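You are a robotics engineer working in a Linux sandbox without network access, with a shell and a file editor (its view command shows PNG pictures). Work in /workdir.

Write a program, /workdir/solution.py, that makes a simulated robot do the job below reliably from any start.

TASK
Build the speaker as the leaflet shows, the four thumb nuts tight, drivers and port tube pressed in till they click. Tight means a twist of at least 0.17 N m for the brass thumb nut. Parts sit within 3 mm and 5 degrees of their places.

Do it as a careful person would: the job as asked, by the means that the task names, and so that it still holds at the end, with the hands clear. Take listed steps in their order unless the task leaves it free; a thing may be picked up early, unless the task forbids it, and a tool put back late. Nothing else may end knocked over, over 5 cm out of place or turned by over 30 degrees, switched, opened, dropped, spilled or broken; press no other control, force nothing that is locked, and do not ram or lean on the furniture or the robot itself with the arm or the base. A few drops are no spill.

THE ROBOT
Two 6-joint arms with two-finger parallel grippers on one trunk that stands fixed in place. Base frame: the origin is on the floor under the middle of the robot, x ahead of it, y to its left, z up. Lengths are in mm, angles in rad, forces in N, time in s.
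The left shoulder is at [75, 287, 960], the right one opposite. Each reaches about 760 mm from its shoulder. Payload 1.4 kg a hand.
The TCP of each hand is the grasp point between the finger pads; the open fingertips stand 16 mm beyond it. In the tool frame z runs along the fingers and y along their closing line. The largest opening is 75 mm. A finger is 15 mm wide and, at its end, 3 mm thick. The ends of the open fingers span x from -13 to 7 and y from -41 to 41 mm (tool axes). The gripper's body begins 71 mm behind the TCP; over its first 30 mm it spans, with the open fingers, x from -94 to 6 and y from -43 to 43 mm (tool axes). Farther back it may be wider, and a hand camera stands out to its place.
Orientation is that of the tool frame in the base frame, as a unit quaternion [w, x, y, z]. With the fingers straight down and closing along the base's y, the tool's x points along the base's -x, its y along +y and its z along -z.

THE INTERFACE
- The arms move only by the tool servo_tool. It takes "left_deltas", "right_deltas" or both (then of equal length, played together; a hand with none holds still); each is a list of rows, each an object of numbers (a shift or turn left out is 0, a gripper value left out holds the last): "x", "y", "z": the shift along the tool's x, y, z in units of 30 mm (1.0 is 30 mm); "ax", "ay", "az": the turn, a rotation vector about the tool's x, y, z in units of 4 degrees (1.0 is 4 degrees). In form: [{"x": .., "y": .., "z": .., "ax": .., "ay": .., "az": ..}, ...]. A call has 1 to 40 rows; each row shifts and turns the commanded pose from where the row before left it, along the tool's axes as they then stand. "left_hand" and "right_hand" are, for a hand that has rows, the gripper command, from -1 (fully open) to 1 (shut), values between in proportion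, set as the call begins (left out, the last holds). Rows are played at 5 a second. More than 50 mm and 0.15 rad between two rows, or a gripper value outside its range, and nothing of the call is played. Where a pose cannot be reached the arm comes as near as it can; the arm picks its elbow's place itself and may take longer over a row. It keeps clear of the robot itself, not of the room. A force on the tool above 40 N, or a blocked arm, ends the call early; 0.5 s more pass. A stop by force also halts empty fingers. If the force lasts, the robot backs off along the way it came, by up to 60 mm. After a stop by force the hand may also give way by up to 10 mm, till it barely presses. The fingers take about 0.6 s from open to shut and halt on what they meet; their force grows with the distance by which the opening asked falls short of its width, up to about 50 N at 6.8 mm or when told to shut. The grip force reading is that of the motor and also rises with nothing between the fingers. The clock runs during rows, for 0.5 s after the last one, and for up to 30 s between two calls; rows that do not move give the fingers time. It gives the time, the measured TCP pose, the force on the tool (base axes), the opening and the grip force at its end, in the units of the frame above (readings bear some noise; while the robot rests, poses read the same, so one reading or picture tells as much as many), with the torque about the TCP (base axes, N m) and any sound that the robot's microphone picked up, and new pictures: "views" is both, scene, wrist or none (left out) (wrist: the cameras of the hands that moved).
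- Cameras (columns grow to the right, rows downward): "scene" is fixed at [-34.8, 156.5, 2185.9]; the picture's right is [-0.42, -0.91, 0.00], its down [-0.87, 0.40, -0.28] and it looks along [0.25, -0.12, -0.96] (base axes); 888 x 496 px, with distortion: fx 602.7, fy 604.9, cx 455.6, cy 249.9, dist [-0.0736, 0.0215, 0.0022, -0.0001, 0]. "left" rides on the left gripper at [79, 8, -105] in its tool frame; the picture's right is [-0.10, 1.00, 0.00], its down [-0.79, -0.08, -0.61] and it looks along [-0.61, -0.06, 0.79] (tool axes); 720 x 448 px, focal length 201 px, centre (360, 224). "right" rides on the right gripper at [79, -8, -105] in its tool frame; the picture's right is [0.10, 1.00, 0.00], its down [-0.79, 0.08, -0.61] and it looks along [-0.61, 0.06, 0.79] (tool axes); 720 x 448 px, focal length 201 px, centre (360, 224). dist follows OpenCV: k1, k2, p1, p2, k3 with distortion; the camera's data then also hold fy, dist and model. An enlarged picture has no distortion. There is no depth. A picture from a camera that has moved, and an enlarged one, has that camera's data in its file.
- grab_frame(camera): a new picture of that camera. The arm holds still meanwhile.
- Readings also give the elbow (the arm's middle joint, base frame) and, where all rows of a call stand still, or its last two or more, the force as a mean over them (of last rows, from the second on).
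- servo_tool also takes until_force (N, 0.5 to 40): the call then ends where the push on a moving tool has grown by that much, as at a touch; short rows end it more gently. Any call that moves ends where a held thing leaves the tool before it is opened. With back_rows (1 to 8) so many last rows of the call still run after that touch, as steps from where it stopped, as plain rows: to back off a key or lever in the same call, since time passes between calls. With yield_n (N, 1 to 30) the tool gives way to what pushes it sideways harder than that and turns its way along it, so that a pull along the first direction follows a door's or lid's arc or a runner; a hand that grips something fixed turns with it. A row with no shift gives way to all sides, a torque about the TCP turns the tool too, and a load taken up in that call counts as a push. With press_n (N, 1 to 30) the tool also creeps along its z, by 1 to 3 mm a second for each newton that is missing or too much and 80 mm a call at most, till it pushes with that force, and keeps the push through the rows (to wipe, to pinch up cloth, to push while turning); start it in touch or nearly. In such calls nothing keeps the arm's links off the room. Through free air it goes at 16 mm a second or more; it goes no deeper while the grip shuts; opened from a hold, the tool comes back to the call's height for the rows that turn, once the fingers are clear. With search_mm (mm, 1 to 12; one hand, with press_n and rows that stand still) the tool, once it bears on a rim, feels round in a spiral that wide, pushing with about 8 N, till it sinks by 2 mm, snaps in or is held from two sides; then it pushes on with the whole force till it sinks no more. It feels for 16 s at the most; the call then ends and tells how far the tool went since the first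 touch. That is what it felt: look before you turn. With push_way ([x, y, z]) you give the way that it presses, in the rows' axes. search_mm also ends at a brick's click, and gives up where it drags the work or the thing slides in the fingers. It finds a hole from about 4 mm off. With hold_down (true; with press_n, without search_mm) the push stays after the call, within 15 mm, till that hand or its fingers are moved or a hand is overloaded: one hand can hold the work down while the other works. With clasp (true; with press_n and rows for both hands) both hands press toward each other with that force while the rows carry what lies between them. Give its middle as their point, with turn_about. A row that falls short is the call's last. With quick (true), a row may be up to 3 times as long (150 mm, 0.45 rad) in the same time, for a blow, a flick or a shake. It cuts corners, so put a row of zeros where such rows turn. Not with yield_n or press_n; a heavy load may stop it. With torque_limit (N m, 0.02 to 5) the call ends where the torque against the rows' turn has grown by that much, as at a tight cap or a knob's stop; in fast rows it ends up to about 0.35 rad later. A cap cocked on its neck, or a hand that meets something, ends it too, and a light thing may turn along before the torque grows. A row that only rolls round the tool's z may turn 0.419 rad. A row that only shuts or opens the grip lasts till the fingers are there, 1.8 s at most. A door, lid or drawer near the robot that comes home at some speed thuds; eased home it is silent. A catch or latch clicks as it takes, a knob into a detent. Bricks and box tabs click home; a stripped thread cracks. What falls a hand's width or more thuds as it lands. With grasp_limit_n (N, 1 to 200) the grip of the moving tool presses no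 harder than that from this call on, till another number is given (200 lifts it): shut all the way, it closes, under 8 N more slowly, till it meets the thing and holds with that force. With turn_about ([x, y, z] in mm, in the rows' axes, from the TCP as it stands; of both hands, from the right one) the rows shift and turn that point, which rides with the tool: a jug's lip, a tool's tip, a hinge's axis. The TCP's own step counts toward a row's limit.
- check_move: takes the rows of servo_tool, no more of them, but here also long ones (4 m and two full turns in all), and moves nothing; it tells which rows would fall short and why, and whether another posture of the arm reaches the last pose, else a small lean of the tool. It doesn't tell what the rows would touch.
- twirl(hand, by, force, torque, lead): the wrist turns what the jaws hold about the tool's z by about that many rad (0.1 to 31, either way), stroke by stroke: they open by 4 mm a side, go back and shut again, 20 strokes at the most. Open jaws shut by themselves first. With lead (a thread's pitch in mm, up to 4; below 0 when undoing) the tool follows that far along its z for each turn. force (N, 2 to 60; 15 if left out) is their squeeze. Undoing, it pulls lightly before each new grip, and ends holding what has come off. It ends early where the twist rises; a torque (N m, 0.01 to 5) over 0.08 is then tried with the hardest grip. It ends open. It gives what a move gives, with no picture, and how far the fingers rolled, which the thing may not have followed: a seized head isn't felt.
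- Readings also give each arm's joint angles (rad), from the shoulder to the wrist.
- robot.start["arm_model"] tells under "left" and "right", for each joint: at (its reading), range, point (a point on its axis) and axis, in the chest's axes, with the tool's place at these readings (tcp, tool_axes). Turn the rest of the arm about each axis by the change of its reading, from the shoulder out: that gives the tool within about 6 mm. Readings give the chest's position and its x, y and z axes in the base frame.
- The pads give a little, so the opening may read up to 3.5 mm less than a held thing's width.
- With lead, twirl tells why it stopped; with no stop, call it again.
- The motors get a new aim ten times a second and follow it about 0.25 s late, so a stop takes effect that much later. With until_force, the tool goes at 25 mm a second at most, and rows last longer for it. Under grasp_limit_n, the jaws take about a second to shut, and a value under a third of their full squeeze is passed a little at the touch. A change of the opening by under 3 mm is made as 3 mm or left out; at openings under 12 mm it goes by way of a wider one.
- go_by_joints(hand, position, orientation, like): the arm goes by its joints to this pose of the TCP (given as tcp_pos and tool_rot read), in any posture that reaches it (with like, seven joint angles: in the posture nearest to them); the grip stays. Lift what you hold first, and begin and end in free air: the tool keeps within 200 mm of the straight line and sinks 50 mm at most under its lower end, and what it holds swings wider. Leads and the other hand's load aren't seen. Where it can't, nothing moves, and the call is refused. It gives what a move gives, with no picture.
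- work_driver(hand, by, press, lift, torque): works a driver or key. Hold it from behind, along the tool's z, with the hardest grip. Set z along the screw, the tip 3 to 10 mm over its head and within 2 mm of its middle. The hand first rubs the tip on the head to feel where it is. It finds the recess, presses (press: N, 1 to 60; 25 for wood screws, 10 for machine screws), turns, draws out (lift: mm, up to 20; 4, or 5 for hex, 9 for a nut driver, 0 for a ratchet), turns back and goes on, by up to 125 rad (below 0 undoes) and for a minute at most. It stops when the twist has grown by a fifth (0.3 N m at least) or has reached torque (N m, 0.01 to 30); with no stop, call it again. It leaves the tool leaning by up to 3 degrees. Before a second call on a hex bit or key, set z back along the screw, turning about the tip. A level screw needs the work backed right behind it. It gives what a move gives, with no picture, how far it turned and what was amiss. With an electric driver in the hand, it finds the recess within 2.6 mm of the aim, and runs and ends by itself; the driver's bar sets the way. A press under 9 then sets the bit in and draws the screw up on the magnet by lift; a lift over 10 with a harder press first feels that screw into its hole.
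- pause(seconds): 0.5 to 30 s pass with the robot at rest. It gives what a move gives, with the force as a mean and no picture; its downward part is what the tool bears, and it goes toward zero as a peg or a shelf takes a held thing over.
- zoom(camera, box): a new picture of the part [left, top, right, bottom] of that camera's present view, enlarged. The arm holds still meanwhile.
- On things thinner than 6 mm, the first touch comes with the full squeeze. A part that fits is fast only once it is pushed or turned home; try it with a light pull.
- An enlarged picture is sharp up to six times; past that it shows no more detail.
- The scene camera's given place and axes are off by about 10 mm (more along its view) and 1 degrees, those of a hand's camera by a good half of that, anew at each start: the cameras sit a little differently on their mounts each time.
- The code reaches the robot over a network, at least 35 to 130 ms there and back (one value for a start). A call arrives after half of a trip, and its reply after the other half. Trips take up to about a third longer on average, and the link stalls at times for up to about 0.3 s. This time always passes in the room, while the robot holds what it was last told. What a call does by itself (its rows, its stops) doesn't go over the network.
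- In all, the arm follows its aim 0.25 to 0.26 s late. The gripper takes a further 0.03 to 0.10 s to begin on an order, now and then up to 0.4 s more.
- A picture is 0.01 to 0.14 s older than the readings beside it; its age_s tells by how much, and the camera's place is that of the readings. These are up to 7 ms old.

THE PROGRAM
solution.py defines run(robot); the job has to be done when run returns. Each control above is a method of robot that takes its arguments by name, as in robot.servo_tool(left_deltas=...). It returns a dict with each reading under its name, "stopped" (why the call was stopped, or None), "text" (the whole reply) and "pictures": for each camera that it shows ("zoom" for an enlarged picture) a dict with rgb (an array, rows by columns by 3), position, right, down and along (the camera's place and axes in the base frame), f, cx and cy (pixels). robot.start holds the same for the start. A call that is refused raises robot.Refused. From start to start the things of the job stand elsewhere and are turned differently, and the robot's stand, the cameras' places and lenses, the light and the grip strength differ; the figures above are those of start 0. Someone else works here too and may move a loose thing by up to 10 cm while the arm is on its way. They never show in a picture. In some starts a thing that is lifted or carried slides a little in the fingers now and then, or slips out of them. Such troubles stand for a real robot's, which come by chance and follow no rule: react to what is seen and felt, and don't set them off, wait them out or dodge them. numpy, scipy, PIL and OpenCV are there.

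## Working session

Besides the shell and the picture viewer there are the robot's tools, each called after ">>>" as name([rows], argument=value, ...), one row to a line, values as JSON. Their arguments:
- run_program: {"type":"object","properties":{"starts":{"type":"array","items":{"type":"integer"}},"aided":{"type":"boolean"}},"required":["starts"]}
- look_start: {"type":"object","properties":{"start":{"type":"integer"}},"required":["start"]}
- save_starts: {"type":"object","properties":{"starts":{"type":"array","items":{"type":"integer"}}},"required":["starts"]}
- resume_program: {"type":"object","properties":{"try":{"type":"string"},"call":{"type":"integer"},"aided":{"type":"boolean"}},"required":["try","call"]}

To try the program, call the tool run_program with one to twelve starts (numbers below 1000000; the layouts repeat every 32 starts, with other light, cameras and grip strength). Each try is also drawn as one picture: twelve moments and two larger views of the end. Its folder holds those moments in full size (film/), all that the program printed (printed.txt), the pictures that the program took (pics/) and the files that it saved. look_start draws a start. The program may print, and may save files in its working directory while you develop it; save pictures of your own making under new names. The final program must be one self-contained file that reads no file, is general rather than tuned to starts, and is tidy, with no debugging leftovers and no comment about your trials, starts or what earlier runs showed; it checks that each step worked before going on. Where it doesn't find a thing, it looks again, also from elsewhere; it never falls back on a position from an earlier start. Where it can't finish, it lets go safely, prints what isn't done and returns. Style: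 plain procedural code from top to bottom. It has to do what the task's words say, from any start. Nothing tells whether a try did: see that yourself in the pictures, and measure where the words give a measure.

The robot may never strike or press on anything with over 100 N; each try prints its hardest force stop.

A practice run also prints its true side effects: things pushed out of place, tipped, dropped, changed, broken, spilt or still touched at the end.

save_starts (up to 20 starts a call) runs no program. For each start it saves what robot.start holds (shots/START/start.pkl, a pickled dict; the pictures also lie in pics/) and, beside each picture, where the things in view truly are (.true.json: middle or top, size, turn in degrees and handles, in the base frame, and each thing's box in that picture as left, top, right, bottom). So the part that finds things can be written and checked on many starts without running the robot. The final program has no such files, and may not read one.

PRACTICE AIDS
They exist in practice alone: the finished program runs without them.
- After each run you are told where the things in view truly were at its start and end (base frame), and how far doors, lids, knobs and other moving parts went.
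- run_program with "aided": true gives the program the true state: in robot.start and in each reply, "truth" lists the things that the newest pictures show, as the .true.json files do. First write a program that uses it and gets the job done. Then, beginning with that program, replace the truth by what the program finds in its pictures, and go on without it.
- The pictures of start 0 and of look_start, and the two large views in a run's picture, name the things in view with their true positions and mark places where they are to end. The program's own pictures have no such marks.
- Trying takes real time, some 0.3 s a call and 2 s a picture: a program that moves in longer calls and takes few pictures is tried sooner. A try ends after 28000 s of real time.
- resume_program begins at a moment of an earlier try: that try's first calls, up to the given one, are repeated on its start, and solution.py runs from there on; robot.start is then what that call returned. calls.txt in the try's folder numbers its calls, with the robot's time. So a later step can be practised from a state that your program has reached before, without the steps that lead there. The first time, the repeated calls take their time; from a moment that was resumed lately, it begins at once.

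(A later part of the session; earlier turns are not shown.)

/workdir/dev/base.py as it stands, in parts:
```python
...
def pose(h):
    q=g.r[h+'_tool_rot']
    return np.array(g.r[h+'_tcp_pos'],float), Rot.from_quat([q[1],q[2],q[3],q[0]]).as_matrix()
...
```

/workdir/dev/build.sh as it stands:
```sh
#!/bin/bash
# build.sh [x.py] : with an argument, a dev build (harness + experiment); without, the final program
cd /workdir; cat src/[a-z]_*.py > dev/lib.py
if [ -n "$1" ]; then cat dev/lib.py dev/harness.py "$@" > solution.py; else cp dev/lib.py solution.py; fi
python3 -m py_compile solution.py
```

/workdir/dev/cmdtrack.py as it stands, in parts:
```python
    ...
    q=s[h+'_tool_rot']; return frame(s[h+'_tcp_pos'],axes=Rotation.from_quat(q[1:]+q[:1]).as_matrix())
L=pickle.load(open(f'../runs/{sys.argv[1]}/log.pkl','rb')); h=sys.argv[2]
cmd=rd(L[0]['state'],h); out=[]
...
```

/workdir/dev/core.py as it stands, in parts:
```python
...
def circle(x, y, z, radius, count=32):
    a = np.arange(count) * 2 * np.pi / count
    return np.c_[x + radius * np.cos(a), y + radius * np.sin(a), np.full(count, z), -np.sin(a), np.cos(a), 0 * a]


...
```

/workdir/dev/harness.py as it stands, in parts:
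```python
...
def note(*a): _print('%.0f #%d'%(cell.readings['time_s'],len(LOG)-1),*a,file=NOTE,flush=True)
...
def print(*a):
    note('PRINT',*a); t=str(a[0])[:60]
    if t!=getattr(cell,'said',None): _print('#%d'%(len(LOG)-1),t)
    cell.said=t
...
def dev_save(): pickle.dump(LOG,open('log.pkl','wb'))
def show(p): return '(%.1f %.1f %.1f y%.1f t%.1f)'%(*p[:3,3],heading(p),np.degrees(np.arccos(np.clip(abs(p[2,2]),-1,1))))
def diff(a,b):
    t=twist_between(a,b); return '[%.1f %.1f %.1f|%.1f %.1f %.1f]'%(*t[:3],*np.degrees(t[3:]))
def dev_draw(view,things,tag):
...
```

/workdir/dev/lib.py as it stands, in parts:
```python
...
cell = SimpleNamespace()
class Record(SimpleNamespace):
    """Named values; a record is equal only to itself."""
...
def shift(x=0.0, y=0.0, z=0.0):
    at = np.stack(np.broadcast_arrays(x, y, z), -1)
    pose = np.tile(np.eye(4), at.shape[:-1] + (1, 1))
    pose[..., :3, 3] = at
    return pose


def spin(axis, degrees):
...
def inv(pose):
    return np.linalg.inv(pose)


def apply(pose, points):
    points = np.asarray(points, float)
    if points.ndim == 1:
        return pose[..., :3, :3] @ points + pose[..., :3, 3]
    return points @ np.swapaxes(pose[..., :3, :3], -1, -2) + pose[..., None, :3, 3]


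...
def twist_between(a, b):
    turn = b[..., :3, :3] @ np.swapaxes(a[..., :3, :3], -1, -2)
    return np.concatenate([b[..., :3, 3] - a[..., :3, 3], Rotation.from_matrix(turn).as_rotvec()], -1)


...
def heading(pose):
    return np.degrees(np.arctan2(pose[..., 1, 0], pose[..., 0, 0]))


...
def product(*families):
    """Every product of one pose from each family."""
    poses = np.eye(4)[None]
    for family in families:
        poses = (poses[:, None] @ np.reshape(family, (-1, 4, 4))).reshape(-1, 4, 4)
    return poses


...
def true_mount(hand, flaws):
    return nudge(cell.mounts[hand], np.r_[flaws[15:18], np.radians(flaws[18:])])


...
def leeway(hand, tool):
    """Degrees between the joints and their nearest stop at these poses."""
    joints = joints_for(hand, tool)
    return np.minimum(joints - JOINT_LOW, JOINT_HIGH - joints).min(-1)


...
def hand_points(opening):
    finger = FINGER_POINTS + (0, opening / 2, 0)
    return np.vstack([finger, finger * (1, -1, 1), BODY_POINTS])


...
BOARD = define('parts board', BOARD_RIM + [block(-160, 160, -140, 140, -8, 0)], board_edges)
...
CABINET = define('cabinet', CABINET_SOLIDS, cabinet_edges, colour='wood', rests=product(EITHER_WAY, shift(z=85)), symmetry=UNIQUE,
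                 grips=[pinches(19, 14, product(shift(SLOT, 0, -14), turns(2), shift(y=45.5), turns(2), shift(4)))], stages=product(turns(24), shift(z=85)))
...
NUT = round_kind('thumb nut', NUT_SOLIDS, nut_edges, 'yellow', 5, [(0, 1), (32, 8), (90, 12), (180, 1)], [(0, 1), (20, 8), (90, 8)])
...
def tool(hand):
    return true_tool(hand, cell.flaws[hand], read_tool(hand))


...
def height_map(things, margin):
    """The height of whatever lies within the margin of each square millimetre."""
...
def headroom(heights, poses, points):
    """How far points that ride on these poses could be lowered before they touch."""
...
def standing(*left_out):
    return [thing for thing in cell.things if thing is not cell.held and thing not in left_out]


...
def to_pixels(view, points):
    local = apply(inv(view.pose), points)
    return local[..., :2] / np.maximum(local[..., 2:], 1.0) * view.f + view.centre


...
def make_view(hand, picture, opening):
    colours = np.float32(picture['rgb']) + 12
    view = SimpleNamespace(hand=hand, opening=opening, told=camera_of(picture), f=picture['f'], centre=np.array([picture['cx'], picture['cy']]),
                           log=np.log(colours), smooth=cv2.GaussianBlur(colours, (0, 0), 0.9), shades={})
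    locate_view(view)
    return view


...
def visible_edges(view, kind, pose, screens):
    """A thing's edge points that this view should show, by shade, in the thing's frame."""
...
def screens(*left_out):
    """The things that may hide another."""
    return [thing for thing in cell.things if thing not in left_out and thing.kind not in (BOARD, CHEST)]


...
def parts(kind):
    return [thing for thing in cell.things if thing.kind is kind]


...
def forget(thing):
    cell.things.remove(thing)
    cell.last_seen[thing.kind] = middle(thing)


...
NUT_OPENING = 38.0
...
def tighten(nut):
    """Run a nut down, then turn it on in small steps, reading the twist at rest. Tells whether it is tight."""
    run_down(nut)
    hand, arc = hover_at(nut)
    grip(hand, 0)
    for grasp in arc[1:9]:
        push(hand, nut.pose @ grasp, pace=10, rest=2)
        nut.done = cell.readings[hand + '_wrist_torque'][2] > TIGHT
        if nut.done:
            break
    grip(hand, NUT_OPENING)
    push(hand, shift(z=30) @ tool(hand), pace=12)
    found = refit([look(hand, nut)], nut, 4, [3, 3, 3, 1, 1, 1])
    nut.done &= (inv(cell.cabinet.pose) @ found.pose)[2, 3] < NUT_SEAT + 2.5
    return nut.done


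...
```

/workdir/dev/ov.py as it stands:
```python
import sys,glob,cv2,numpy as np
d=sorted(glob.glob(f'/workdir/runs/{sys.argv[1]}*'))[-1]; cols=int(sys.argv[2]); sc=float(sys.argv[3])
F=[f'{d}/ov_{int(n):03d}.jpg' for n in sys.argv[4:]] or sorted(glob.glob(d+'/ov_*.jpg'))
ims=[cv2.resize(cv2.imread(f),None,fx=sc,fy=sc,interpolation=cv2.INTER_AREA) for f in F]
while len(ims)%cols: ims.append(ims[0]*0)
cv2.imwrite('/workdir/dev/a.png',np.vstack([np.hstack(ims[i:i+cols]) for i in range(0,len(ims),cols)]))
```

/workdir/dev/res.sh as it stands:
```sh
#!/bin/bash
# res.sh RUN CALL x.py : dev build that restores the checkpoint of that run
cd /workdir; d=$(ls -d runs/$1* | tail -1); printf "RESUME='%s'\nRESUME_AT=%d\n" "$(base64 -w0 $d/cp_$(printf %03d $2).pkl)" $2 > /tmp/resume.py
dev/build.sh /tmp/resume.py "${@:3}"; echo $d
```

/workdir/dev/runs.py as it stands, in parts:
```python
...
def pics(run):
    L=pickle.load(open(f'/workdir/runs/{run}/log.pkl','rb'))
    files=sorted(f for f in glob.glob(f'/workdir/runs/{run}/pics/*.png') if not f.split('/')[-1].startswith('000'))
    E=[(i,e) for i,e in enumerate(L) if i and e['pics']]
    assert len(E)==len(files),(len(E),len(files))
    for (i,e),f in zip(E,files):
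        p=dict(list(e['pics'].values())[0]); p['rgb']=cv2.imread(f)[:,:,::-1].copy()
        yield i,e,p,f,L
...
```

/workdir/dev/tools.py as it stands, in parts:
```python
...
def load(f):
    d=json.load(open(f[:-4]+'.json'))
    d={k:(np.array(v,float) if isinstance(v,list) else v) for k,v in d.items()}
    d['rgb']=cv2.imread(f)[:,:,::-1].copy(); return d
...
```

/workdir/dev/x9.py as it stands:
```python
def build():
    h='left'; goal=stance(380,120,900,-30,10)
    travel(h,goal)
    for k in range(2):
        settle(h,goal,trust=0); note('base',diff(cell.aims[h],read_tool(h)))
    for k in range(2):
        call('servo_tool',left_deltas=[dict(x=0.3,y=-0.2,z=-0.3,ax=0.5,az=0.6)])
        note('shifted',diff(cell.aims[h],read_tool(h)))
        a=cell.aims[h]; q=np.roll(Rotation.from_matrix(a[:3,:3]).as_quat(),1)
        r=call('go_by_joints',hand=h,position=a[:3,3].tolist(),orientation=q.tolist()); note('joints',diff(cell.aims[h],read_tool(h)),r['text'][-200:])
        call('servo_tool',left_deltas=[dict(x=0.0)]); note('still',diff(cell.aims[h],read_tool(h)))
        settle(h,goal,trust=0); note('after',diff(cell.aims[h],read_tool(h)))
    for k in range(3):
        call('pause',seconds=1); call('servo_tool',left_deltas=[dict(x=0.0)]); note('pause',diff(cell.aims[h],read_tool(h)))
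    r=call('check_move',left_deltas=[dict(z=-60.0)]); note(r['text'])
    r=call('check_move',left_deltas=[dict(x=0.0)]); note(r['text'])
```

```bash
cd /workdir; cat > dev/nt.sh <<'E'
#!/bin/bash
# nt.sh RUN FROM TO : notes in a range of calls, without routine speaker fits
awk -v a=$2 -v b=$3 '{n=substr($2,2)+0; if(n>=a && n<=b) print}' $(ls -d /workdir/runs/$1* | tail -1)/note.txt | grep -v -E "refit (cabinet|baffle) 0.[6789].*\[-?[01]\.. -?[01]\.. -?[01]\..\|" | cut -d' ' -f2- | sed 's/  */ /g' | cut -c1-${4:-170}
E
chmod +x dev/nt.sh; dev/nt.sh 030_start1 225 262; echo; dev/nt.sh 030_start8 158 200; echo; dev/nt.sh 030_start14 133 275
```

```text
#227 taken F [-0.5 -1.6 -1.8] T [-0.02 0. -0.01] w 21.5 g 57.9 
#227 SET DOWN (268.2 183.6 755.0 y60.0 t0.0)
#229 refit thumb nut 0.79 n48 [-0.4 -0.6 0.1|0.2 -0.2 0.0]
#231 let go F [2.4 1.8 1. ] T [-0.03 0.08 -0.01] w 21.5 g 58.3 
#235 CHECKPOINT fill thumb nut real 504 cpu 45
#235 TAKE thumb nut (267.2 182.8 756.3 y65.2 t1.2) left span 23.9 (267.9 184.1 763.2 y-114.7 t6.7) merit 0.95 final (397.9 246.9 859.4 y89.6 t0.3)
#238 refit thumb nut 0.79 n70 [-4.4 3.2 -1.9|-0.9 -1.0 -2.3]
#241 taken F [ 0.1 -1. -2. ] T [ 0.02 -0.01 -0.02] w 21.2 g 57.8 
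#243 refit baffle 0.80 n154 [-1.1 5.7 -1.6|-0.2 0.1 -0.0]
#244 refit thumb nut 0.71 n41 [0.0 0.4 0.3|0.0 0.1 0.0]
#246 off [-0.9 -0.0 9.6|0.3 0.2 0.2] F [ 0. -0. 0.] w 21.2
#247 off [0.1 -0.4 9.9|-0.1 -0.2 0.1] F [1. 1. 0.] w 21.2
#248 off [-0.3 0.5 -0.0|-0.0 0.0 0.1] F [-0. 0. 0.] w 21.2
#249 off [-0.4 0.7 -0.2|-0.0 0.1 -0.0] F [0. 0. 3.] w 21.2
#249 let go F [0.2 0.5 2.9] T [ 0.1 -0.02 0.01] w 21.2 g 58.4 
#254 refit thumb nut 0.72 n63 [-0.3 -0.1 -0.0|-0.0 -0.0 -0.1]
#254 refit thumb nut 0.75 n66 [-0.3 0.6 -1.8|0.2 -0.9 -0.5]
#254 CHECKPOINT fill thumb nut real 539 cpu 45
#254 TAKE thumb nut (490.9 -364.7 756.4 y-123.7 t27.6) right span 23.9 (488.3 -363.9 763.5 y115.9 t15.5) merit 0.56 final (270.3 38.4 859.6 y29.4 t0.6)
#257 refit thumb nut 0.85 n78 [-1.3 3.9 1.5|-0.9 1.4 3.2]
#260 taken F [ 0.2 0.4 -0.4] T [ 0.03 -0.02 0. ] w 21.2 g 58.0 
#262 refit baffle 0.75 n169 [-1.6 -2.6 0.1|0.3 -0.1 0.3]

#160 CHECKPOINT fill thumb nut real 327 cpu 25
#160 TAKE thumb nut (512.1 -64.1 754.7 y-1.2 t1.9) right span 23.9 (508.8 -64.8 761.2 y-166.0 t16.8) merit 0.77 final (417.2 -31.7 857.6 y29.7 t0.2)
#163 refit thumb nut 0.83 n73 [-1.7 1.3 0.1|-0.2 1.6 0.4]
#166 STOP servo_tool stopped in row 6 (right hand): the held thing left the tool; the commanded pose is now the measured one
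#166 PRINT stopped in row 6 (right hand): the held thing left the tool; the commanded pose is now the measured one; trying again
#166 GET CLEAR F [ 1.3 0.7 -1.4] T [-0.01 -0.04 0. ] w 0.0 g 39.5 
#169 LOOK AGAIN
#170 refit thumb nut 0.86 n78 [1.6 -0.7 -1.5|0.3 0.5 0.1]
#170 refit thumb nut 0.86 n80 [0.9 -0.3 -0.7|0.1 -0.1 -0.1]
#170 refit thumb nut 0.84 n74 [0.5 -0.4 -1.4|0.0 -0.4 -0.3]
#170 refit woofer 0.83 n103 [0.6 -0.6 0.9|0.0 0.7 0.0]
#170 refit woofer 0.88 n121 [1.1 -0.3 -0.4|0.2 1.4 0.0]
#170 missing []
#170 CHECKPOINT fill thumb nut real 344 cpu 27
#170 TAKE thumb nut (466.6 -163.5 762.7 y8.0 t2.2) right span 23.9 (467.4 -164.5 769.6 y128.0 t5.3) merit 0.86 final (420.1 -30.8 858.6 y134.8 t0.4)
#172 refit thumb nut 0.81 n72 [0.2 -0.9 -1.3|0.6 1.7 1.1]
#175 taken F [-4.2 -2. -1. ] T [ 0. -0.06 0.02] w 21.1 g 51.5 
#179 refit thumb nut 0.77 n44 [0.5 -0.5 -0.4|-0.1 -0.1 -0.0]
#181 off [-0.4 0.3 14.1|0.1 0.3 0.2] F [0. 0. 1.] w 21.1
#182 off [-0.4 0.0 3.5|0.1 0.3 0.2] F [1. 2. 2.] w 21.1
#183 off [-0.4 0.0 3.1|0.1 0.2 0.3] F [2. 3. 3.] w 21.1
#184 refit thumb nut 0.78 n45 [-0.0 -0.0 0.0|-0.1 0.0 -0.0]
#185 off [-0.4 0.9 3.0|0.7 0.0 0.2] F [1. 2. 4.] w 21.1
#186 refit thumb nut 0.78 n45 [0.0 -0.0 0.1|-0.1 -0.1 -0.0]
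#187 off [-0.4 1.2 2.7|1.3 -0.2 0.2] F [1. 2. 7.] w 21.1
#188 refit thumb nut 0.78 n45 [-0.0 0.0 -0.0|-0.0 0.1 -0.0]
#188 PRINT the thumb nut is stuck above its place; trying again
#188 GET CLEAR F [0.7 2.5 7.3] T [-0.01 0.16 -0.01] w 21.1 g 50.9 
#190 SET DOWN (466.5 -164.0 762.7 y102.0 t0.0)
#192 refit thumb nut 0.78 n45 [0.0 -0.1 0.2|-0.2 -0.1 0.0]
#194 let go F [0.1 0.9 1.8] T [ 0.04 0.05 -0.05] w 21.1 g 51.0 
#198 LOOK AGAIN
#199 refit woofer 0.87 n77 [-1.3 -0.7 2.3|-0.2 -0.1 0.2]
#199 refit woofer 0.85 n112 [-1.2 -0.9 1.2|-0.5 -0.0 -0.2]
#199 missing []
#199 CHECKPOINT fill thumb nut real 405 cpu 30
#199 TAKE thumb nut (489.8 -54.5 749.0 y-30.9 t85.7) right span 23.9 (492.1 -55.7 761.2 y150.9 t11.8) merit 0.13 stop (384.0 -216.0 760.0 y-108.4 t90.0)

#133 off [-0.1 -1.0 0.5|-0.3 0.1 -0.2] F [-0. 1. 2.] w 20.0
#133 let go F [-0.1 0.9 2.2] T [-0.21 -0.13 0.01] w 20.0 g 57.8 
#137 CHECKPOINT fill thumb nut real 291 cpu 22
#137 TAKE thumb nut (326.6 -51.4 755.1 y-3.8 t3.9) left span 23.9 (326.3 -49.5 762.0 y85.7 t10.3) merit 0.89 final (339.8 -1.0 857.0 y-45.5 t0.2)
#139 refit thumb nut 0.10 n2 [-11.6 -10.2 1.3|-0.9 0.9 -0.1]
#139 PRINT the thumb nut is not where it was; trying again
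#139 GET CLEAR F [-1.1 1.4 0.5] T [ 0.04 -0.01 0. ] w 38.0 g 0.0 
#141 LOOK AGAIN
#142 refit thumb nut 0.85 n75 [-0.7 -0.8 -0.7|0.5 -0.1 0.1]
#142 refit woofer 0.75 n111 [-0.3 -1.9 0.9|0.6 -1.5 -0.0]
#142 refit tweeter 0.89 n99 [-0.6 -0.9 1.3|-0.6 -0.2 -0.1]
#142 missing []
#142 CHECKPOINT fill thumb nut real 298 cpu 23
#142 TAKE thumb nut (319.0 -95.8 763.7 y-1.6 t4.8) right span 23.9 (320.1 -95.7 770.7 y-166.4 t3.1) merit 0.93 final (339.8 -1.0 857.0 y149.5 t0.2)
#145 refit thumb nut 0.79 n70 [-1.3 -1.4 -1.1|-1.9 4.4 -1.3]
#148 taken F [ 2. 1.1 -1.8] T [-0.01 0.01 -0.01] w 21.5 g 57.8 
#151 refit baffle 0.87 n316 [2.4 -2.2 1.5|-0.5 0.4 0.4]
#152 refit thumb nut 0.78 n45 [0.6 -0.5 0.7|-0.5 -0.7 -0.0]
#154 off [-0.9 -1.8 12.0|0.1 0.3 0.4] F [-0. -0. 0.] w 21.5
#155 off [-0.3 0.9 10.5|0.2 -0.0 0.0] F [-2. -2. -0.] w 21.5
#156 off [0.3 0.7 10.3|0.3 -0.1 -0.0] F [1. 0. 0.] w 21.5
#157 off [0.2 0.9 3.5|-0.1 -0.1 -0.1] F [-3. -4. 0.] w 21.5
#158 off [-0.4 -0.1 3.3|-0.1 0.0 -0.1] F [-0. 0. 3.] w 21.5
#159 refit thumb nut 0.78 n45 [0.1 -0.1 0.2|-0.2 -0.2 0.0]
#160 off [-0.3 0.6 3.3|0.2 0.3 0.0] F [0. 2. 5.] w 21.5
#161 refit thumb nut 0.79 n45 [0.0 -0.0 0.0|-0.1 -0.1 0.0]
#162 off [-0.1 1.0 3.3|0.4 0.2 -0.1] F [-0. 1. 8.] w 21.5
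#163 refit thumb nut 0.79 n45 [-0.0 0.0 -0.0|-0.0 -0.0 0.0]
#163 PRINT the thumb nut is stuck above its place; trying again
#163 GET CLEAR F [-0.1 1.1 7.6] T [-0.01 0.11 -0.01] w 21.5 g 58.0 
#165 SET DOWN (358.2 -131.4 763.0 y-45.0 t0.0)
#168 refit thumb nut 0.79 n45 [-0.1 0.0 0.1|-0.2 -0.3 0.0]
#170 let go F [-1.2 0.7 2.8] T [ 0. -0.03 -0.01] w 21.5 g 58.0 
#174 LOOK AGAIN
#175 refit thumb nut 0.85 n75 [0.4 -0.3 -1.3|-0.1 -0.1 -0.2]
#175 refit thumb nut 0.37 n32 [-0.5 1.3 0.4|0.5 0.2 -0.0]
#175 refit woofer 0.89 n98 [-3.3 -0.8 1.9|-0.2 0.1 0.4]
#175 missing ['thumb nut']
#175 CHECKPOINT fill thumb nut real 377 cpu 27
#175 TAKE thumb nut (356.1 -131.3 762.9 y-44.2 t1.2) right span 23.9 (354.6 -130.4 769.8 y150.8 t8.7) merit 0.95 final (344.4 -4.6 860.0 y44.6 t0.7)
#177 refit thumb nut 0.82 n72 [0.4 -0.1 0.2|0.5 1.0 0.1]
#180 taken F [ 0.9 0.4 -1.3] T [0. 0. 0.02] w 22.2 g 57.4 
#182 refit baffle 0.76 n157 [-4.0 2.6 -0.4|0.2 -0.4 0.2]
#183 refit thumb nut 0.72 n43 [-0.5 -0.4 0.8|0.5 -0.6 0.0]
#185 off [-1.2 -0.1 11.9|-0.1 -0.0 0.3] F [0. 0. 0.] w 22.2
#186 off [-0.2 -1.1 9.2|-0.1 -0.2 0.1] F [-0. 1. -0.] w 22.2
#187 off [0.1 -1.0 9.3|-0.1 -0.2 0.2] F [0. 0. 0.] w 22.2
#188 off [-0.7 -0.3 1.6|0.1 0.1 0.2] F [0. 1. 1.] w 22.2
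#189 off [-0.6 -0.2 -0.3|-0.2 0.1 0.1] F [1. 1. 2.] w 22.2
#189 let go F [0.8 0.8 1.5] T [ 0.06 0.24 -0.04] w 22.2 g 58.1 
#194 refit thumb nut 0.80 n71 [0.3 1.4 -0.0|-0.0 0.0 -0.0]
#194 refit thumb nut 0.80 n71 [0.5 1.6 -0.5|-0.0 0.2 0.7]
#194 CHECKPOINT fill thumb nut real 408 cpu 28
#194 TAKE thumb nut (452.1 -301.4 763.0 y-3.0 t2.6) right span 23.9 (451.2 -302.3 770.0 y-138.0 t4.9) merit 0.36 stop (223.2 138.6 755.0 y90.0 t0.0)
#196 refit thumb nut 0.81 n71 [-1.2 0.6 0.2|1.3 -1.6 1.1]
#197 PRINT something is in the way at the thumb nut; trying again
#197 GET CLEAR F [-0.1 0.2 4.3] T [ 0.01 -0.09 -0.01] w 38.0 g 0.1 
#199 LOOK AGAIN
#200 refit thumb nut 0.85 n75 [0.9 0.2 -1.3|0.7 0.3 0.6]
#200 refit thumb nut 0.77 n68 [0.6 -0.2 -0.3|0.3 -0.1 -0.2]
#200 refit woofer 0.89 n106 [0.3 1.9 -0.9|-0.4 -0.4 -0.2]
#200 refit woofer 0.89 n128 [-1.4 1.4 -0.1|-1.3 -0.2 -0.3]
#200 refit tweeter 0.88 n97 [-0.4 1.9 -0.5|-1.4 -0.2 0.2]
#200 missing []
#200 CHECKPOINT fill thumb nut real 420 cpu 30
#200 TAKE thumb nut (325.7 -48.4 753.3 y0.5 t0.1) left span 23.9 (325.7 -48.4 760.3 y90.5 t0.1) merit 0.93 final (397.9 246.9 859.4 y89.6 t0.3)
#203 refit thumb nut 0.14 n7 [-12.3 -10.5 1.0|-0.7 -0.3 0.0]
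#203 PRINT the thumb nut is not where it was; trying again
#203 GET CLEAR F [-0.4 0.1 0.4] T [0. 0. 0.05] w 38.0 g 0.2 
#205 LOOK AGAIN
#206 refit woofer 0.89 n132 [-0.4 -2.4 0.1|0.8 -1.6 0.1]
#206 refit tweeter 0.89 n98 [-0.8 -0.9 1.1|-0.3 -0.1 -0.1]
#206 missing []
#206 CHECKPOINT fill thumb nut real 432 cpu 30
#206 TAKE thumb nut (450.9 -300.8 763.1 y-1.4 t0.0) right span 23.9 (450.9 -300.8 770.1 y103.6 t0.0) merit 0.36 stop (223.2 93.6 755.0 y90.0 t0.0)
#209 refit thumb nut 0.84 n74 [-1.1 1.1 -0.4|-0.6 0.8 0.5]
#210 PRINT something is in the way at the thumb nut; trying again
#210 GET CLEAR F [-2.8 -1.8 13.3] T [ 0.08 -0.1 -0.03] w 38.0 g 0.2 
#212 LOOK AGAIN
#213 refit thumb nut 0.81 n71 [0.8 -1.7 -1.2|-0.1 -0.4 0.0]
#213 refit woofer 0.89 n98 [-0.9 1.1 1.3|0.7 -0.4 0.7]
#213 refit port tube 0.17 n28 [4.5 2.0 0.7|0.7 0.3 -2.4]
#213 missing []
#213 CHECKPOINT fill thumb nut real 451 cpu 35
#213 TAKE thumb nut (449.7 -299.7 762.7 y-1.1 t0.0) right span 23.9 (443.9 -301.1 768.1 y-166.1 t30.0) merit 0.27 stop (223.2 -41.4 755.0 y90.0 t0.0)
#215 refit thumb nut 0.83 n77 [-4.0 -1.9 0.8|1.0 -0.8 0.5]
#218 STOP servo_tool stopped in row 6 (right hand): the held thing left the tool; the commanded pose is now the measured one
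#218 PRINT stopped in row 6 (right hand): the held thing left the tool; the commanded pose is now the measured one; trying again
#218 GET CLEAR F [ 0.8 -0.7 -0.8] T [-0.01 0. 0.01] w 0.0 g 41.9 
#221 LOOK AGAIN
#222 refit thumb nut 0.86 n80 [-0.6 1.0 -2.0|0.5 1.1 1.4]
#222 refit woofer 0.90 n132 [-1.1 2.3 -1.4|-0.1 -0.8 -0.0]
#222 refit tweeter 0.88 n98 [-1.6 3.1 -1.0|-1.4 0.3 0.1]
#222 refit port tube 0.91 n154 [10.2 4.9 0.1|0.7 0.4 -5.0]
#222 missing []
#222 CHECKPOINT fill thumb nut real 471 cpu 40
#222 TAKE thumb nut (442.2 -291.8 761.4 y6.4 t1.8) right span 23.9 (437.7 -291.3 767.5 y170.8 t21.4) merit 0.31 stop (268.2 183.6 755.0 y60.0 t0.0)
#224 refit thumb nut 0.84 n75 [-2.6 -0.2 2.3|-1.8 -1.2 1.8]
#227 taken F [-0.5 -1.6 -1.8] T [-0.02 0. -0.01] w 21.5 g 57.9 
#227 SET DOWN (268.2 183.6 755.0 y60.0 t0.0)
#229 refit thumb nut 0.79 n48 [-0.4 -0.6 0.1|0.2 -0.2 0.0]
#231 let go F [2.4 1.8 1. ] T [-0.03 0.08 -0.01] w 21.5 g 58.3 
#235 CHECKPOINT fill thumb nut real 504 cpu 45
#235 TAKE thumb nut (267.2 182.8 756.3 y65.2 t1.2) left span 23.9 (267.9 184.1 763.2 y-114.7 t6.7) merit 0.95 final (397.9 246.9 859.4 y89.6 t0.3)
#238 refit thumb nut 0.79 n70 [-4.4 3.2 -1.9|-0.9 -1.0 -2.3]
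#241 taken F [ 0.1 -1. -2. ] T [ 0.02 -0.01 -0.02] w 21.2 g 57.8 
#243 refit baffle 0.80 n154 [-1.1 5.7 -1.6|-0.2 0.1 -0.0]
#244 refit thumb nut 0.71 n41 [0.0 0.4 0.3|0.0 0.1 0.0]
#246 off [-0.9 -0.0 9.6|0.3 0.2 0.2] F [ 0. -0. 0.] w 21.2
#247 off [0.1 -0.4 9.9|-0.1 -0.2 0.1] F [1. 1. 0.] w 21.2
#248 off [-0.3 0.5 -0.0|-0.0 0.0 0.1] F [-0. 0. 0.] w 21.2
#249 off [-0.4 0.7 -0.2|-0.0 0.1 -0.0] F [0. 0. 3.] w 21.2
#249 let go F [0.2 0.5 2.9] T [ 0.1 -0.02 0.01] w 21.2 g 58.4 
#254 refit thumb nut 0.72 n63 [-0.3 -0.1 -0.0|-0.0 -0.0 -0.1]
#254 refit thumb nut 0.75 n66 [-0.3 0.6 -1.8|0.2 -0.9 -0.5]
#254 CHECKPOINT fill thumb nut real 539 cpu 45
#254 TAKE thumb nut (490.9 -364.7 756.4 y-123.7 t27.6) right span 23.9 (488.3 -363.9 763.5 y115.9 t15.5) merit 0.56 final (270.3 38.4 859.6 y29.4 t0.6)
#257 refit thumb nut 0.85 n78 [-1.3 3.9 1.5|-0.9 1.4 3.2]
#260 taken F [ 0.2 0.4 -0.4] T [ 0.03 -0.02 0. ] w 21.2 g 58.0 
#262 refit baffle 0.75 n169 [-1.6 -2.6 0.1|0.3 -0.1 0.3]
#263 refit thumb nut 0.62 n37 [3.0 1.5 1.4|-1.2 2.7 0.1]
#265 off [-1.0 1.0 10.1|0.5 0.1 -0.1] F [-0. -0. 0.] w 21.2
#266 off [-0.4 0.6 10.3|0.1 -0.0 0.0] F [0. 1. 0.] w 21.2
#267 off [-0.8 0.7 3.3|0.2 0.2 0.0] F [ 1. -0. 1.] w 21.2
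#268 off [-1.1 1.1 -0.5|0.6 0.3 0.2] F [-0. -1. 2.] w 21.2
#268 let go F [-0.2 -1.4 2.5] T [-0.13 -0.06 -0.03] w 21.2 g 57.8 
#273 refit thumb nut 0.79 n73 [0.9 0.5 -0.1|-0.0 -0.0 -0.0]
#273 refit thumb nut 0.84 n78 [1.7 1.1 -1.1|0.1 -0.9 -0.0]
#273 CHECKPOINT fill thumb nut real 580 cpu 48
#273 PRINT no way was found to bring a thumb nut to its place; trying again
#273 GET CLEAR F [ 0.4 -0.4 -0.8] T [ 0.03 -0.06 0.03] w 34.2 g 0.0 
#275 LOOK AGAIN
```

```bash
cd /workdir; sed -i 's#$(ls -d /workdir/runs/$1\* | tail -1)#/workdir/runs/$1#' dev/nt.sh; sed -i "s#d=sorted(glob.glob(f'/workdir/runs/{sys.argv\[1\]}\*'))\[-1\]#d=f'/workdir/runs/{sys.argv[1]}'#" dev/ov.py; sed -i 's#d=$(ls -d runs/$1\* | tail -1)#d=runs/$1#' dev/res.sh; cat > dev/rp.py <<'E'
import pickle,glob,cv2,numpy as np
import lib
from lib import *
np.set_printoptions(precision=2, suppress=True, linewidth=220)
KINDS={k.name:k for k in list(vars(lib).values()) if isinstance(k,Record) and hasattr(k,'solids')}
_L={}
def log(run):
    if run not in _L:
        d=f'/workdir/runs/{run}'; L=pickle.load(open(d+'/log.pkl','rb'))
        files=sorted((f for f in glob.glob(d+'/pics/*.png') if not f.split('/')[-1].startswith('000')),key=lambda f:int(f.split('/')[-1].split('_')[0]))
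        E=[(i,e) for i,e in enumerate(L) if e['name']!='start' and e['pics']]
        files=files[-len(E):] if E else []
        for (i,e),f in zip(E,files): e['file']=f; e['i']=i
        _L[run]=L,[e for i,e in E]
    return _L[run]
def picture(e):
    p=dict(list(e['pics'].values())[0]); p['rgb']=cv2.imread(e['file'])[:,:,::-1].copy(); return p
def thaw(d):
    d=pickle.loads(d); vars(cell).update(d); cell.things=[Record(**{**t,'kind':KINDS[t['kind']]}) for t in d['things']]
    cell.last_seen={KINDS[k]:v for k,v in d['last_seen'].items()}
    cell.boards=[t for t in cell.things if t.kind is BOARD]; cell.cabinet=([t for t in cell.things if t.kind is CABINET]+[None])[0]
    cell.held=cell.things[d['heldi']] if d['heldi'] is not None else None
def restore(run,i): thaw(open(f'/workdir/runs/{run}/cp_%03d.pkl'%i,'rb').read())
def replay(run,i,world=True):
    """the view of call i, with the world as it was then"""
    e=log(run)[0][i]; h=e['kw']['camera']
    if world: thaw(e['world'])
    v=make_view(h,picture(e),e['state'][h+'_width']); v.tool=v.pose@inv(true_mount(h,cell.flaws[h]))
    if world and cell.held: cell.held.pose=v.tool@cell.in_hand
    return v
def draw(view,things,im=None,col=(0,255,0),rad=14,hide=False):
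    if im is None:
        im=np.ascontiguousarray((np.exp(view.log)-12).clip(0,255).astype('uint8')[:,:,::-1])
        cv2.drawContours(im,cv2.findContours(view.free,cv2.RETR_LIST,cv2.CHAIN_APPROX_NONE)[0],-1,(160,60,0),1)
    for t in things:
        if t.kind.edges is None: continue
        for name,ed in visible_edges(view,t.kind,t.pose,screens(t) if hide else []):
            for q in to_pixels(view,apply(t.pose,ed[:,:3])): cv2.circle(im,(int((q[0]-.5)*16),int((q[1]-.5)*16)),rad,col,-1,cv2.LINE_AA,4)
    return im
def sheet(ims,cols=2,scale=1,name='a.png'):
    ims=[cv2.resize(i,None,fx=scale,fy=scale,interpolation=cv2.INTER_AREA) for i in ims]
    while len(ims)%cols: ims.append(ims[0]*0)
    cv2.imwrite(name,np.vstack([np.hstack(ims[i:i+cols]) for i in range(0,len(ims),cols)]))
def show(p): return '(%.1f %.1f %.1f y%.1f t%.1f)'%(*p[:3,3],heading(p),np.degrees(np.arccos(np.clip(abs(p[2,2]),-1,1))))
def diff(a,b):
    t=twist_between(a,b); return '[%.1f %.1f %.1f|%.1f %.1f %.1f]'%(*t[:3],*np.degrees(t[3:]))
def views(run,*calls,cols=2,scale=1):
    ims=[]
    for i in calls:
        v=replay(run,i); im=draw(v,[t for t in cell.things if t.kind is not BOARD],hide=True); cv2.putText(im,str(i),(5,20),0,0.6,(255,255,0),2); ims.append(im)
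    sheet(ims,cols,scale)
def calls(run,a,b):
    L=log(run)[0]
    for i in range(a,b+1):
        e=L[i]; s=e['state']
        if e['name']!='servo_tool': print(i,e['name']); continue
        h='left' if 'left_deltas' in e['kw'] else 'right'; cell.readings=s; cell.flaws=e['flaws']
        print(i,'%.1f'%s['time_s'],h[0],len(e['kw'][h+'_deltas']),show(tool(h)),'w',s[h+'_width'],'F',*np.round(s[h+'_force']),'T',*s[h+'_wrist_torque'],'STOP' if e['r']['stopped'] else '')
E
cd dev; python3 - <<'E'
from rp import *
views('030_start14',139,196,200,213)
E
```

```text
(no output)
```

View /workdir/dev/a.png

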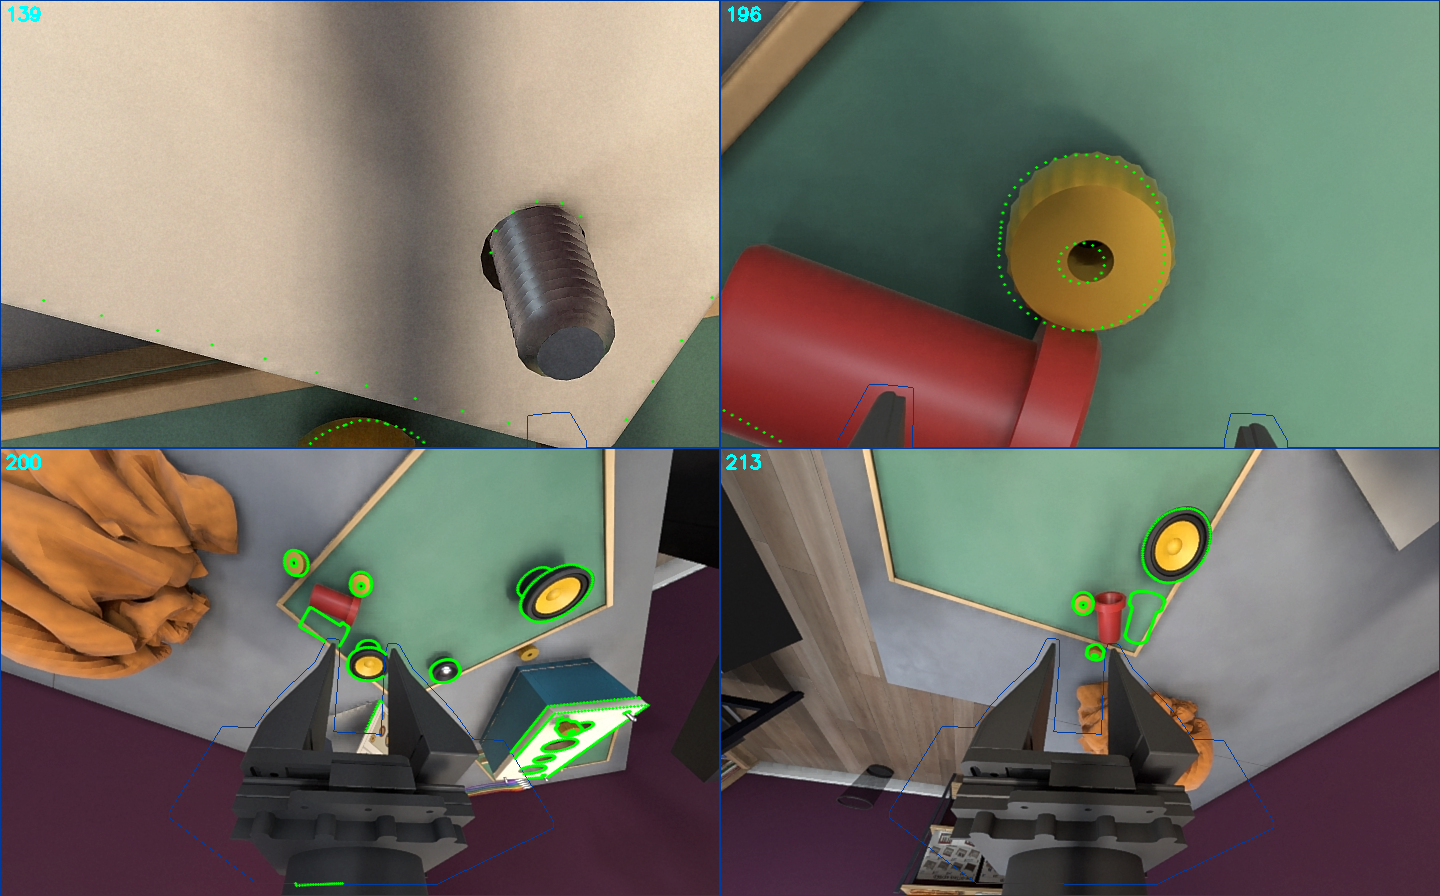

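```bash
cd /workdir/dev; python3 - <<'E'
from rp import *
restore('030_start14',273)
for t in cell.things[3:]: print(t.kind.name,show(t.pose),t.place is not None)
restore('030_start8',494)
for t in parts(NUT):
    print(show(t.pose),t.done)
    for lean in (0,10,20,30):
        grasps = product(shift(z=-5), spin('z', np.arange(0, -360, -7.5)), spin('y', 180 - lean), shift(z=-12)); tools=t.pose@grasps
        hr=headroom(height_map(standing(t), 3), tools, hand_points(NUT_OPENING))
        print(lean,''.join('x' if h<=2 else '.' if leeway('left',p)<4 else 'O' for h,p in zip(hr,tools)),hr.max())
E
./nt.sh 030_start8 400 496 | grep -v refit
```

```text
cabinet (366.6 121.5 826.6 y-120.5 t1.0) True
baffle (366.8 121.4 838.6 y-120.5 t1.0) True
leaflet (616.2 109.4 745.2 y-11.3 t2.7) False
window brace (367.0 123.2 790.6 y-30.5 t1.0) True
crossover (388.2 160.3 758.8 y-120.5 t1.0) True
damping pad (413.4 202.5 776.0 y-120.5 t1.0) True
damping pad (340.4 78.4 777.0 y-120.5 t1.0) True
thumb nut (269.8 34.8 860.7 y29.5 t1.0) True
thumb nut (338.7 -5.8 859.4 y44.5 t1.0) True
woofer (510.5 -216.2 787.8 y0.4 t1.8) False
woofer (298.0 -165.7 788.4 y-2.0 t0.8) False
tweeter (436.8 -117.3 773.6 y-0.5 t1.2) False
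thumb nut (326.0 -52.8 739.3 y177.0 t1.4) False
port tube (474.8 -281.1 766.3 y133.2 t84.5) False
thumb nut (395.5 248.6 858.8 y89.5 t1.0) True
#412 STOP servo_tool stopped in row 14 (left hand): the torque grew by the amount asked; the commanded pose is now the measured one
#427 tight True
#427 CHECKPOINT tighten real 1044 cpu 39
#433 STOP servo_tool stopped in row 3 (left hand): the torque grew by the amount asked; the commanded pose is now the measured one
#452 tight False
#452 CHECKPOINT tighten real 1086 cpu 40
#491 STOP servo_tool stopped in row 9 (left hand): the torque grew by the amount asked; the commanded pose is now the measured one
#494 PRINT a thumb nut is out of reach; trying again
#494 GET CLEAR F [-1.7 -0.3 -1. ] T [-0.03 -0.02 0.03] w 38.4 g 0.1 
#496 LOOK AGAINTraceback (most recent call last):
  File "<stdin>", line 4, in <module>
  File "/workdir/dev/rp.py", line 23, in restore
    def restore(run,i): thaw(open(f'/workdir/runs/{run}/cp_%03d.pkl'%i,'rb').read())
                             ~~~~^^^^^^^^^^^^^^^^^^^^^^^^^^^^^^^^^^^^^^^^^^^
FileNotFoundError: [Errno 2] No such file or directory: '/workdir/runs/030_start8/cp_494.pkl'
```

```bash
cd /workdir/dev; python3 - <<'E'
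from rp import *
restore('030_start8',496)
for t in parts(NUT):
    print(show(t.pose),t.done)
    if t.done: continue
    for lean in (0,10,20,30):
        grasps = product(shift(z=-5), spin('z', np.arange(0, -360, -7.5)), spin('y', 180 - lean), shift(z=-12)); tools=t.pose@grasps
        hr=headroom(height_map(standing(t), 3), tools, hand_points(NUT_OPENING))
        print(lean,''.join('x' if h<=2 else '.' if leeway('left',p)<4 else 'O' for h,p in zip(hr,tools)),hr.max())
calls('030_start8',428,437)
calls('030_start8',443,451)
calls('030_start8',486,493)
E
```

```text
Traceback (most recent call last):
  File "<stdin>", line 2, in <module>
  File "/workdir/dev/rp.py", line 23, in restore
    def restore(run,i): thaw(open(f'/workdir/runs/{run}/cp_%03d.pkl'%i,'rb').read())
                             ~~~~^^^^^^^^^^^^^^^^^^^^^^^^^^^^^^^^^^^^^^^^^^^
FileNotFoundError: [Errno 2] No such file or directory: '/workdir/runs/030_start8/cp_496.pkl'
```

```bash
cd /workdir/dev; python3 - <<'E'
from rp import *
replay('030_start8',497)
for t in parts(NUT):
    print(show(t.pose),t.done)
    if t.done: continue
    for lean in (0,10,20,30):
        grasps = product(shift(z=-5), spin('z', np.arange(0, -360, -7.5)), spin('y', 180 - lean), shift(z=-12)); tools=t.pose@grasps
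        hr=headroom(height_map(standing(t), 3), tools, hand_points(NUT_OPENING))
        print(lean,''.join('x' if h<=2 else '.' if leeway('left',p)<4 else 'O' for h,p in zip(hr,tools)),hr.max())
calls('030_start8',428,437)
calls('030_start8',443,451)
calls('030_start8',486,493)
E
```

```text
(351.1 7.9 853.6 y-0.8 t0.6) True
(546.7 180.1 851.0 y-15.8 t0.6) False
0 ..............OO................OO.............. 3.2573242
10 .........xx..................xx................. 2.4293213
20 xxxxxxxxxxxxxxxxxxxxxxxxxxxxxxxxxxxxxxxxxxxxxxxx 1.5968628
30 xxxxxxxxxxxxxxxxxxxxxxxxxxxxxxxxxxxxxxxxxxxxxxxx 0.9404907
(419.9 -33.0 853.2 y-75.8 t0.6) True
(478.0 221.1 856.9 y104.2 t0.6) False
0 OOOOOOOOOOOOOOOOOOOOOOOOOOOOOOOO................ 9.070374
10 OOOOOOOOOOOOOOOOOOOOOOOOOOOOOOO................. 8.360046
20 .OOOOOOOOOOOOOOOOOOOOOOOOOOOOOO................. 7.527649
30 ..OOOOOOOOOOOOOOOOOOOOOOOOOOOO.................. 6.871216
428 974.7 r 35 (169.4 -453.5 1037.1 y126.0 t19.8) w 37.7 F 1.0 -0.0 1.0 T 0.01 0.03 -0.01 
429 981.2 l 29 (540.2 177.4 886.8 y-128.2 t19.9) w 38.4 F 3.0 -1.0 -0.0 T 0.0 0.01 0.01 
430 zoom
431 zoom
432 984.0 l 9 (545.3 179.5 864.9 y-127.9 t20.3) w 38.4 F 2.0 -1.0 1.0 T 0.03 -0.02 0.02 
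433 985.2 l 10 (545.0 179.7 865.1 y-128.1 t20.0) w 22.8 F -1.0 -0.0 1.0 T -0.06 -0.14 -0.05 STOP
434 986.5 l 2 (544.9 179.3 864.9 y-128.2 t20.0) w 37.9 F 1.0 -0.0 1.0 T 0.0 0.02 0.03 
435 987.7 l 3 (545.2 180.1 891.3 y-128.3 t20.2) w 37.9 F -3.0 1.0 -2.0 T 0.0 -0.05 0.02 
436 go_by_joints
437 991.5 l 11 (545.1 179.4 885.7 y-135.8 t19.7) w 37.9 F 3.0 -1.0 2.0 T -0.01 0.03 -0.03 
443 998.8 l 4 (543.1 180.2 865.4 y-150.2 t19.7) w 22.8 F 2.0 -1.0 2.0 T -0.1 -0.14 0.01 
444 1000.3 l 4 (542.7 180.8 865.4 y-157.9 t19.6) w 22.8 F 2.0 -0.0 2.0 T -0.1 0.0 0.02 
445 1001.7 l 4 (542.7 180.9 865.6 y-165.2 t19.4) w 22.8 F 2.0 -1.0 -0.0 T -0.08 -0.03 0.06 
446 1003.2 l 4 (542.3 181.7 865.4 y-173.1 t19.7) w 22.8 F 3.0 -2.0 2.0 T 0.16 0.14 0.02 
447 1004.7 l 4 (542.2 182.0 865.4 y179.6 t19.5) w 22.6 F 0.0 -1.0 0.0 T -0.05 0.03 0.03 
448 1006.1 l 4 (542.1 182.2 865.3 y172.4 t19.7) w 22.6 F 2.0 -1.0 2.0 T -0.03 0.11 0.02 
449 1007.6 l 4 (541.9 182.5 865.1 y164.6 t19.7) w 22.6 F -3.0 0.0 -1.0 T 0.02 -0.07 0.02 
450 1008.9 l 2 (544.1 182.1 864.9 y164.7 t20.2) w 37.7 F 2.0 -1.0 1.0 T -0.03 0.06 0.04 
451 1010.4 l 4 (544.2 182.5 891.4 y164.7 t20.1) w 37.7 F -1.0 0.0 -0.0 T -0.01 -0.02 0.01 
486 1099.2 l 8 (545.2 177.3 861.0 y-135.7 t19.6) w 38.2 F -5.0 2.0 -1.0 T -0.06 -0.03 -0.07 
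487 1102.1 l 10 (546.1 182.6 860.2 y105.5 t20.6) w 22.6 F -6.0 1.0 -1.0 T -0.09 0.36 0.07 
488 1104.6 l 8 (545.2 176.7 859.9 y-135.7 t19.8) w 37.4 F -1.0 2.0 1.0 T -0.06 -0.03 -0.04 
489 1107.7 l 10 (546.2 181.2 861.2 y105.0 t20.6) w 22.6 F 7.0 -1.0 2.0 T -0.12 0.29 0.08 
490 1110.4 l 8 (545.8 178.3 859.9 y-135.5 t20.0) w 37.7 F 7.0 -2.0 1.0 T 0.02 0.08 -0.06 
491 1113.1 l 10 (544.6 181.4 857.2 y137.4 t19.9) w 21.4 F 4.0 1.0 2.0 T 0.02 0.08 -0.29 STOP
492 1114.4 l 2 (544.0 180.9 856.2 y138.1 t19.9) w 38.4 F 1.0 -1.0 0.0 T 0.02 0.04 -0.05 
493 1115.6 l 3 (543.3 182.6 877.6 y139.5 t19.9) w 38.4 F -0.0 -1.0 -1.0 T -0.01 -0.05 0.0 
```

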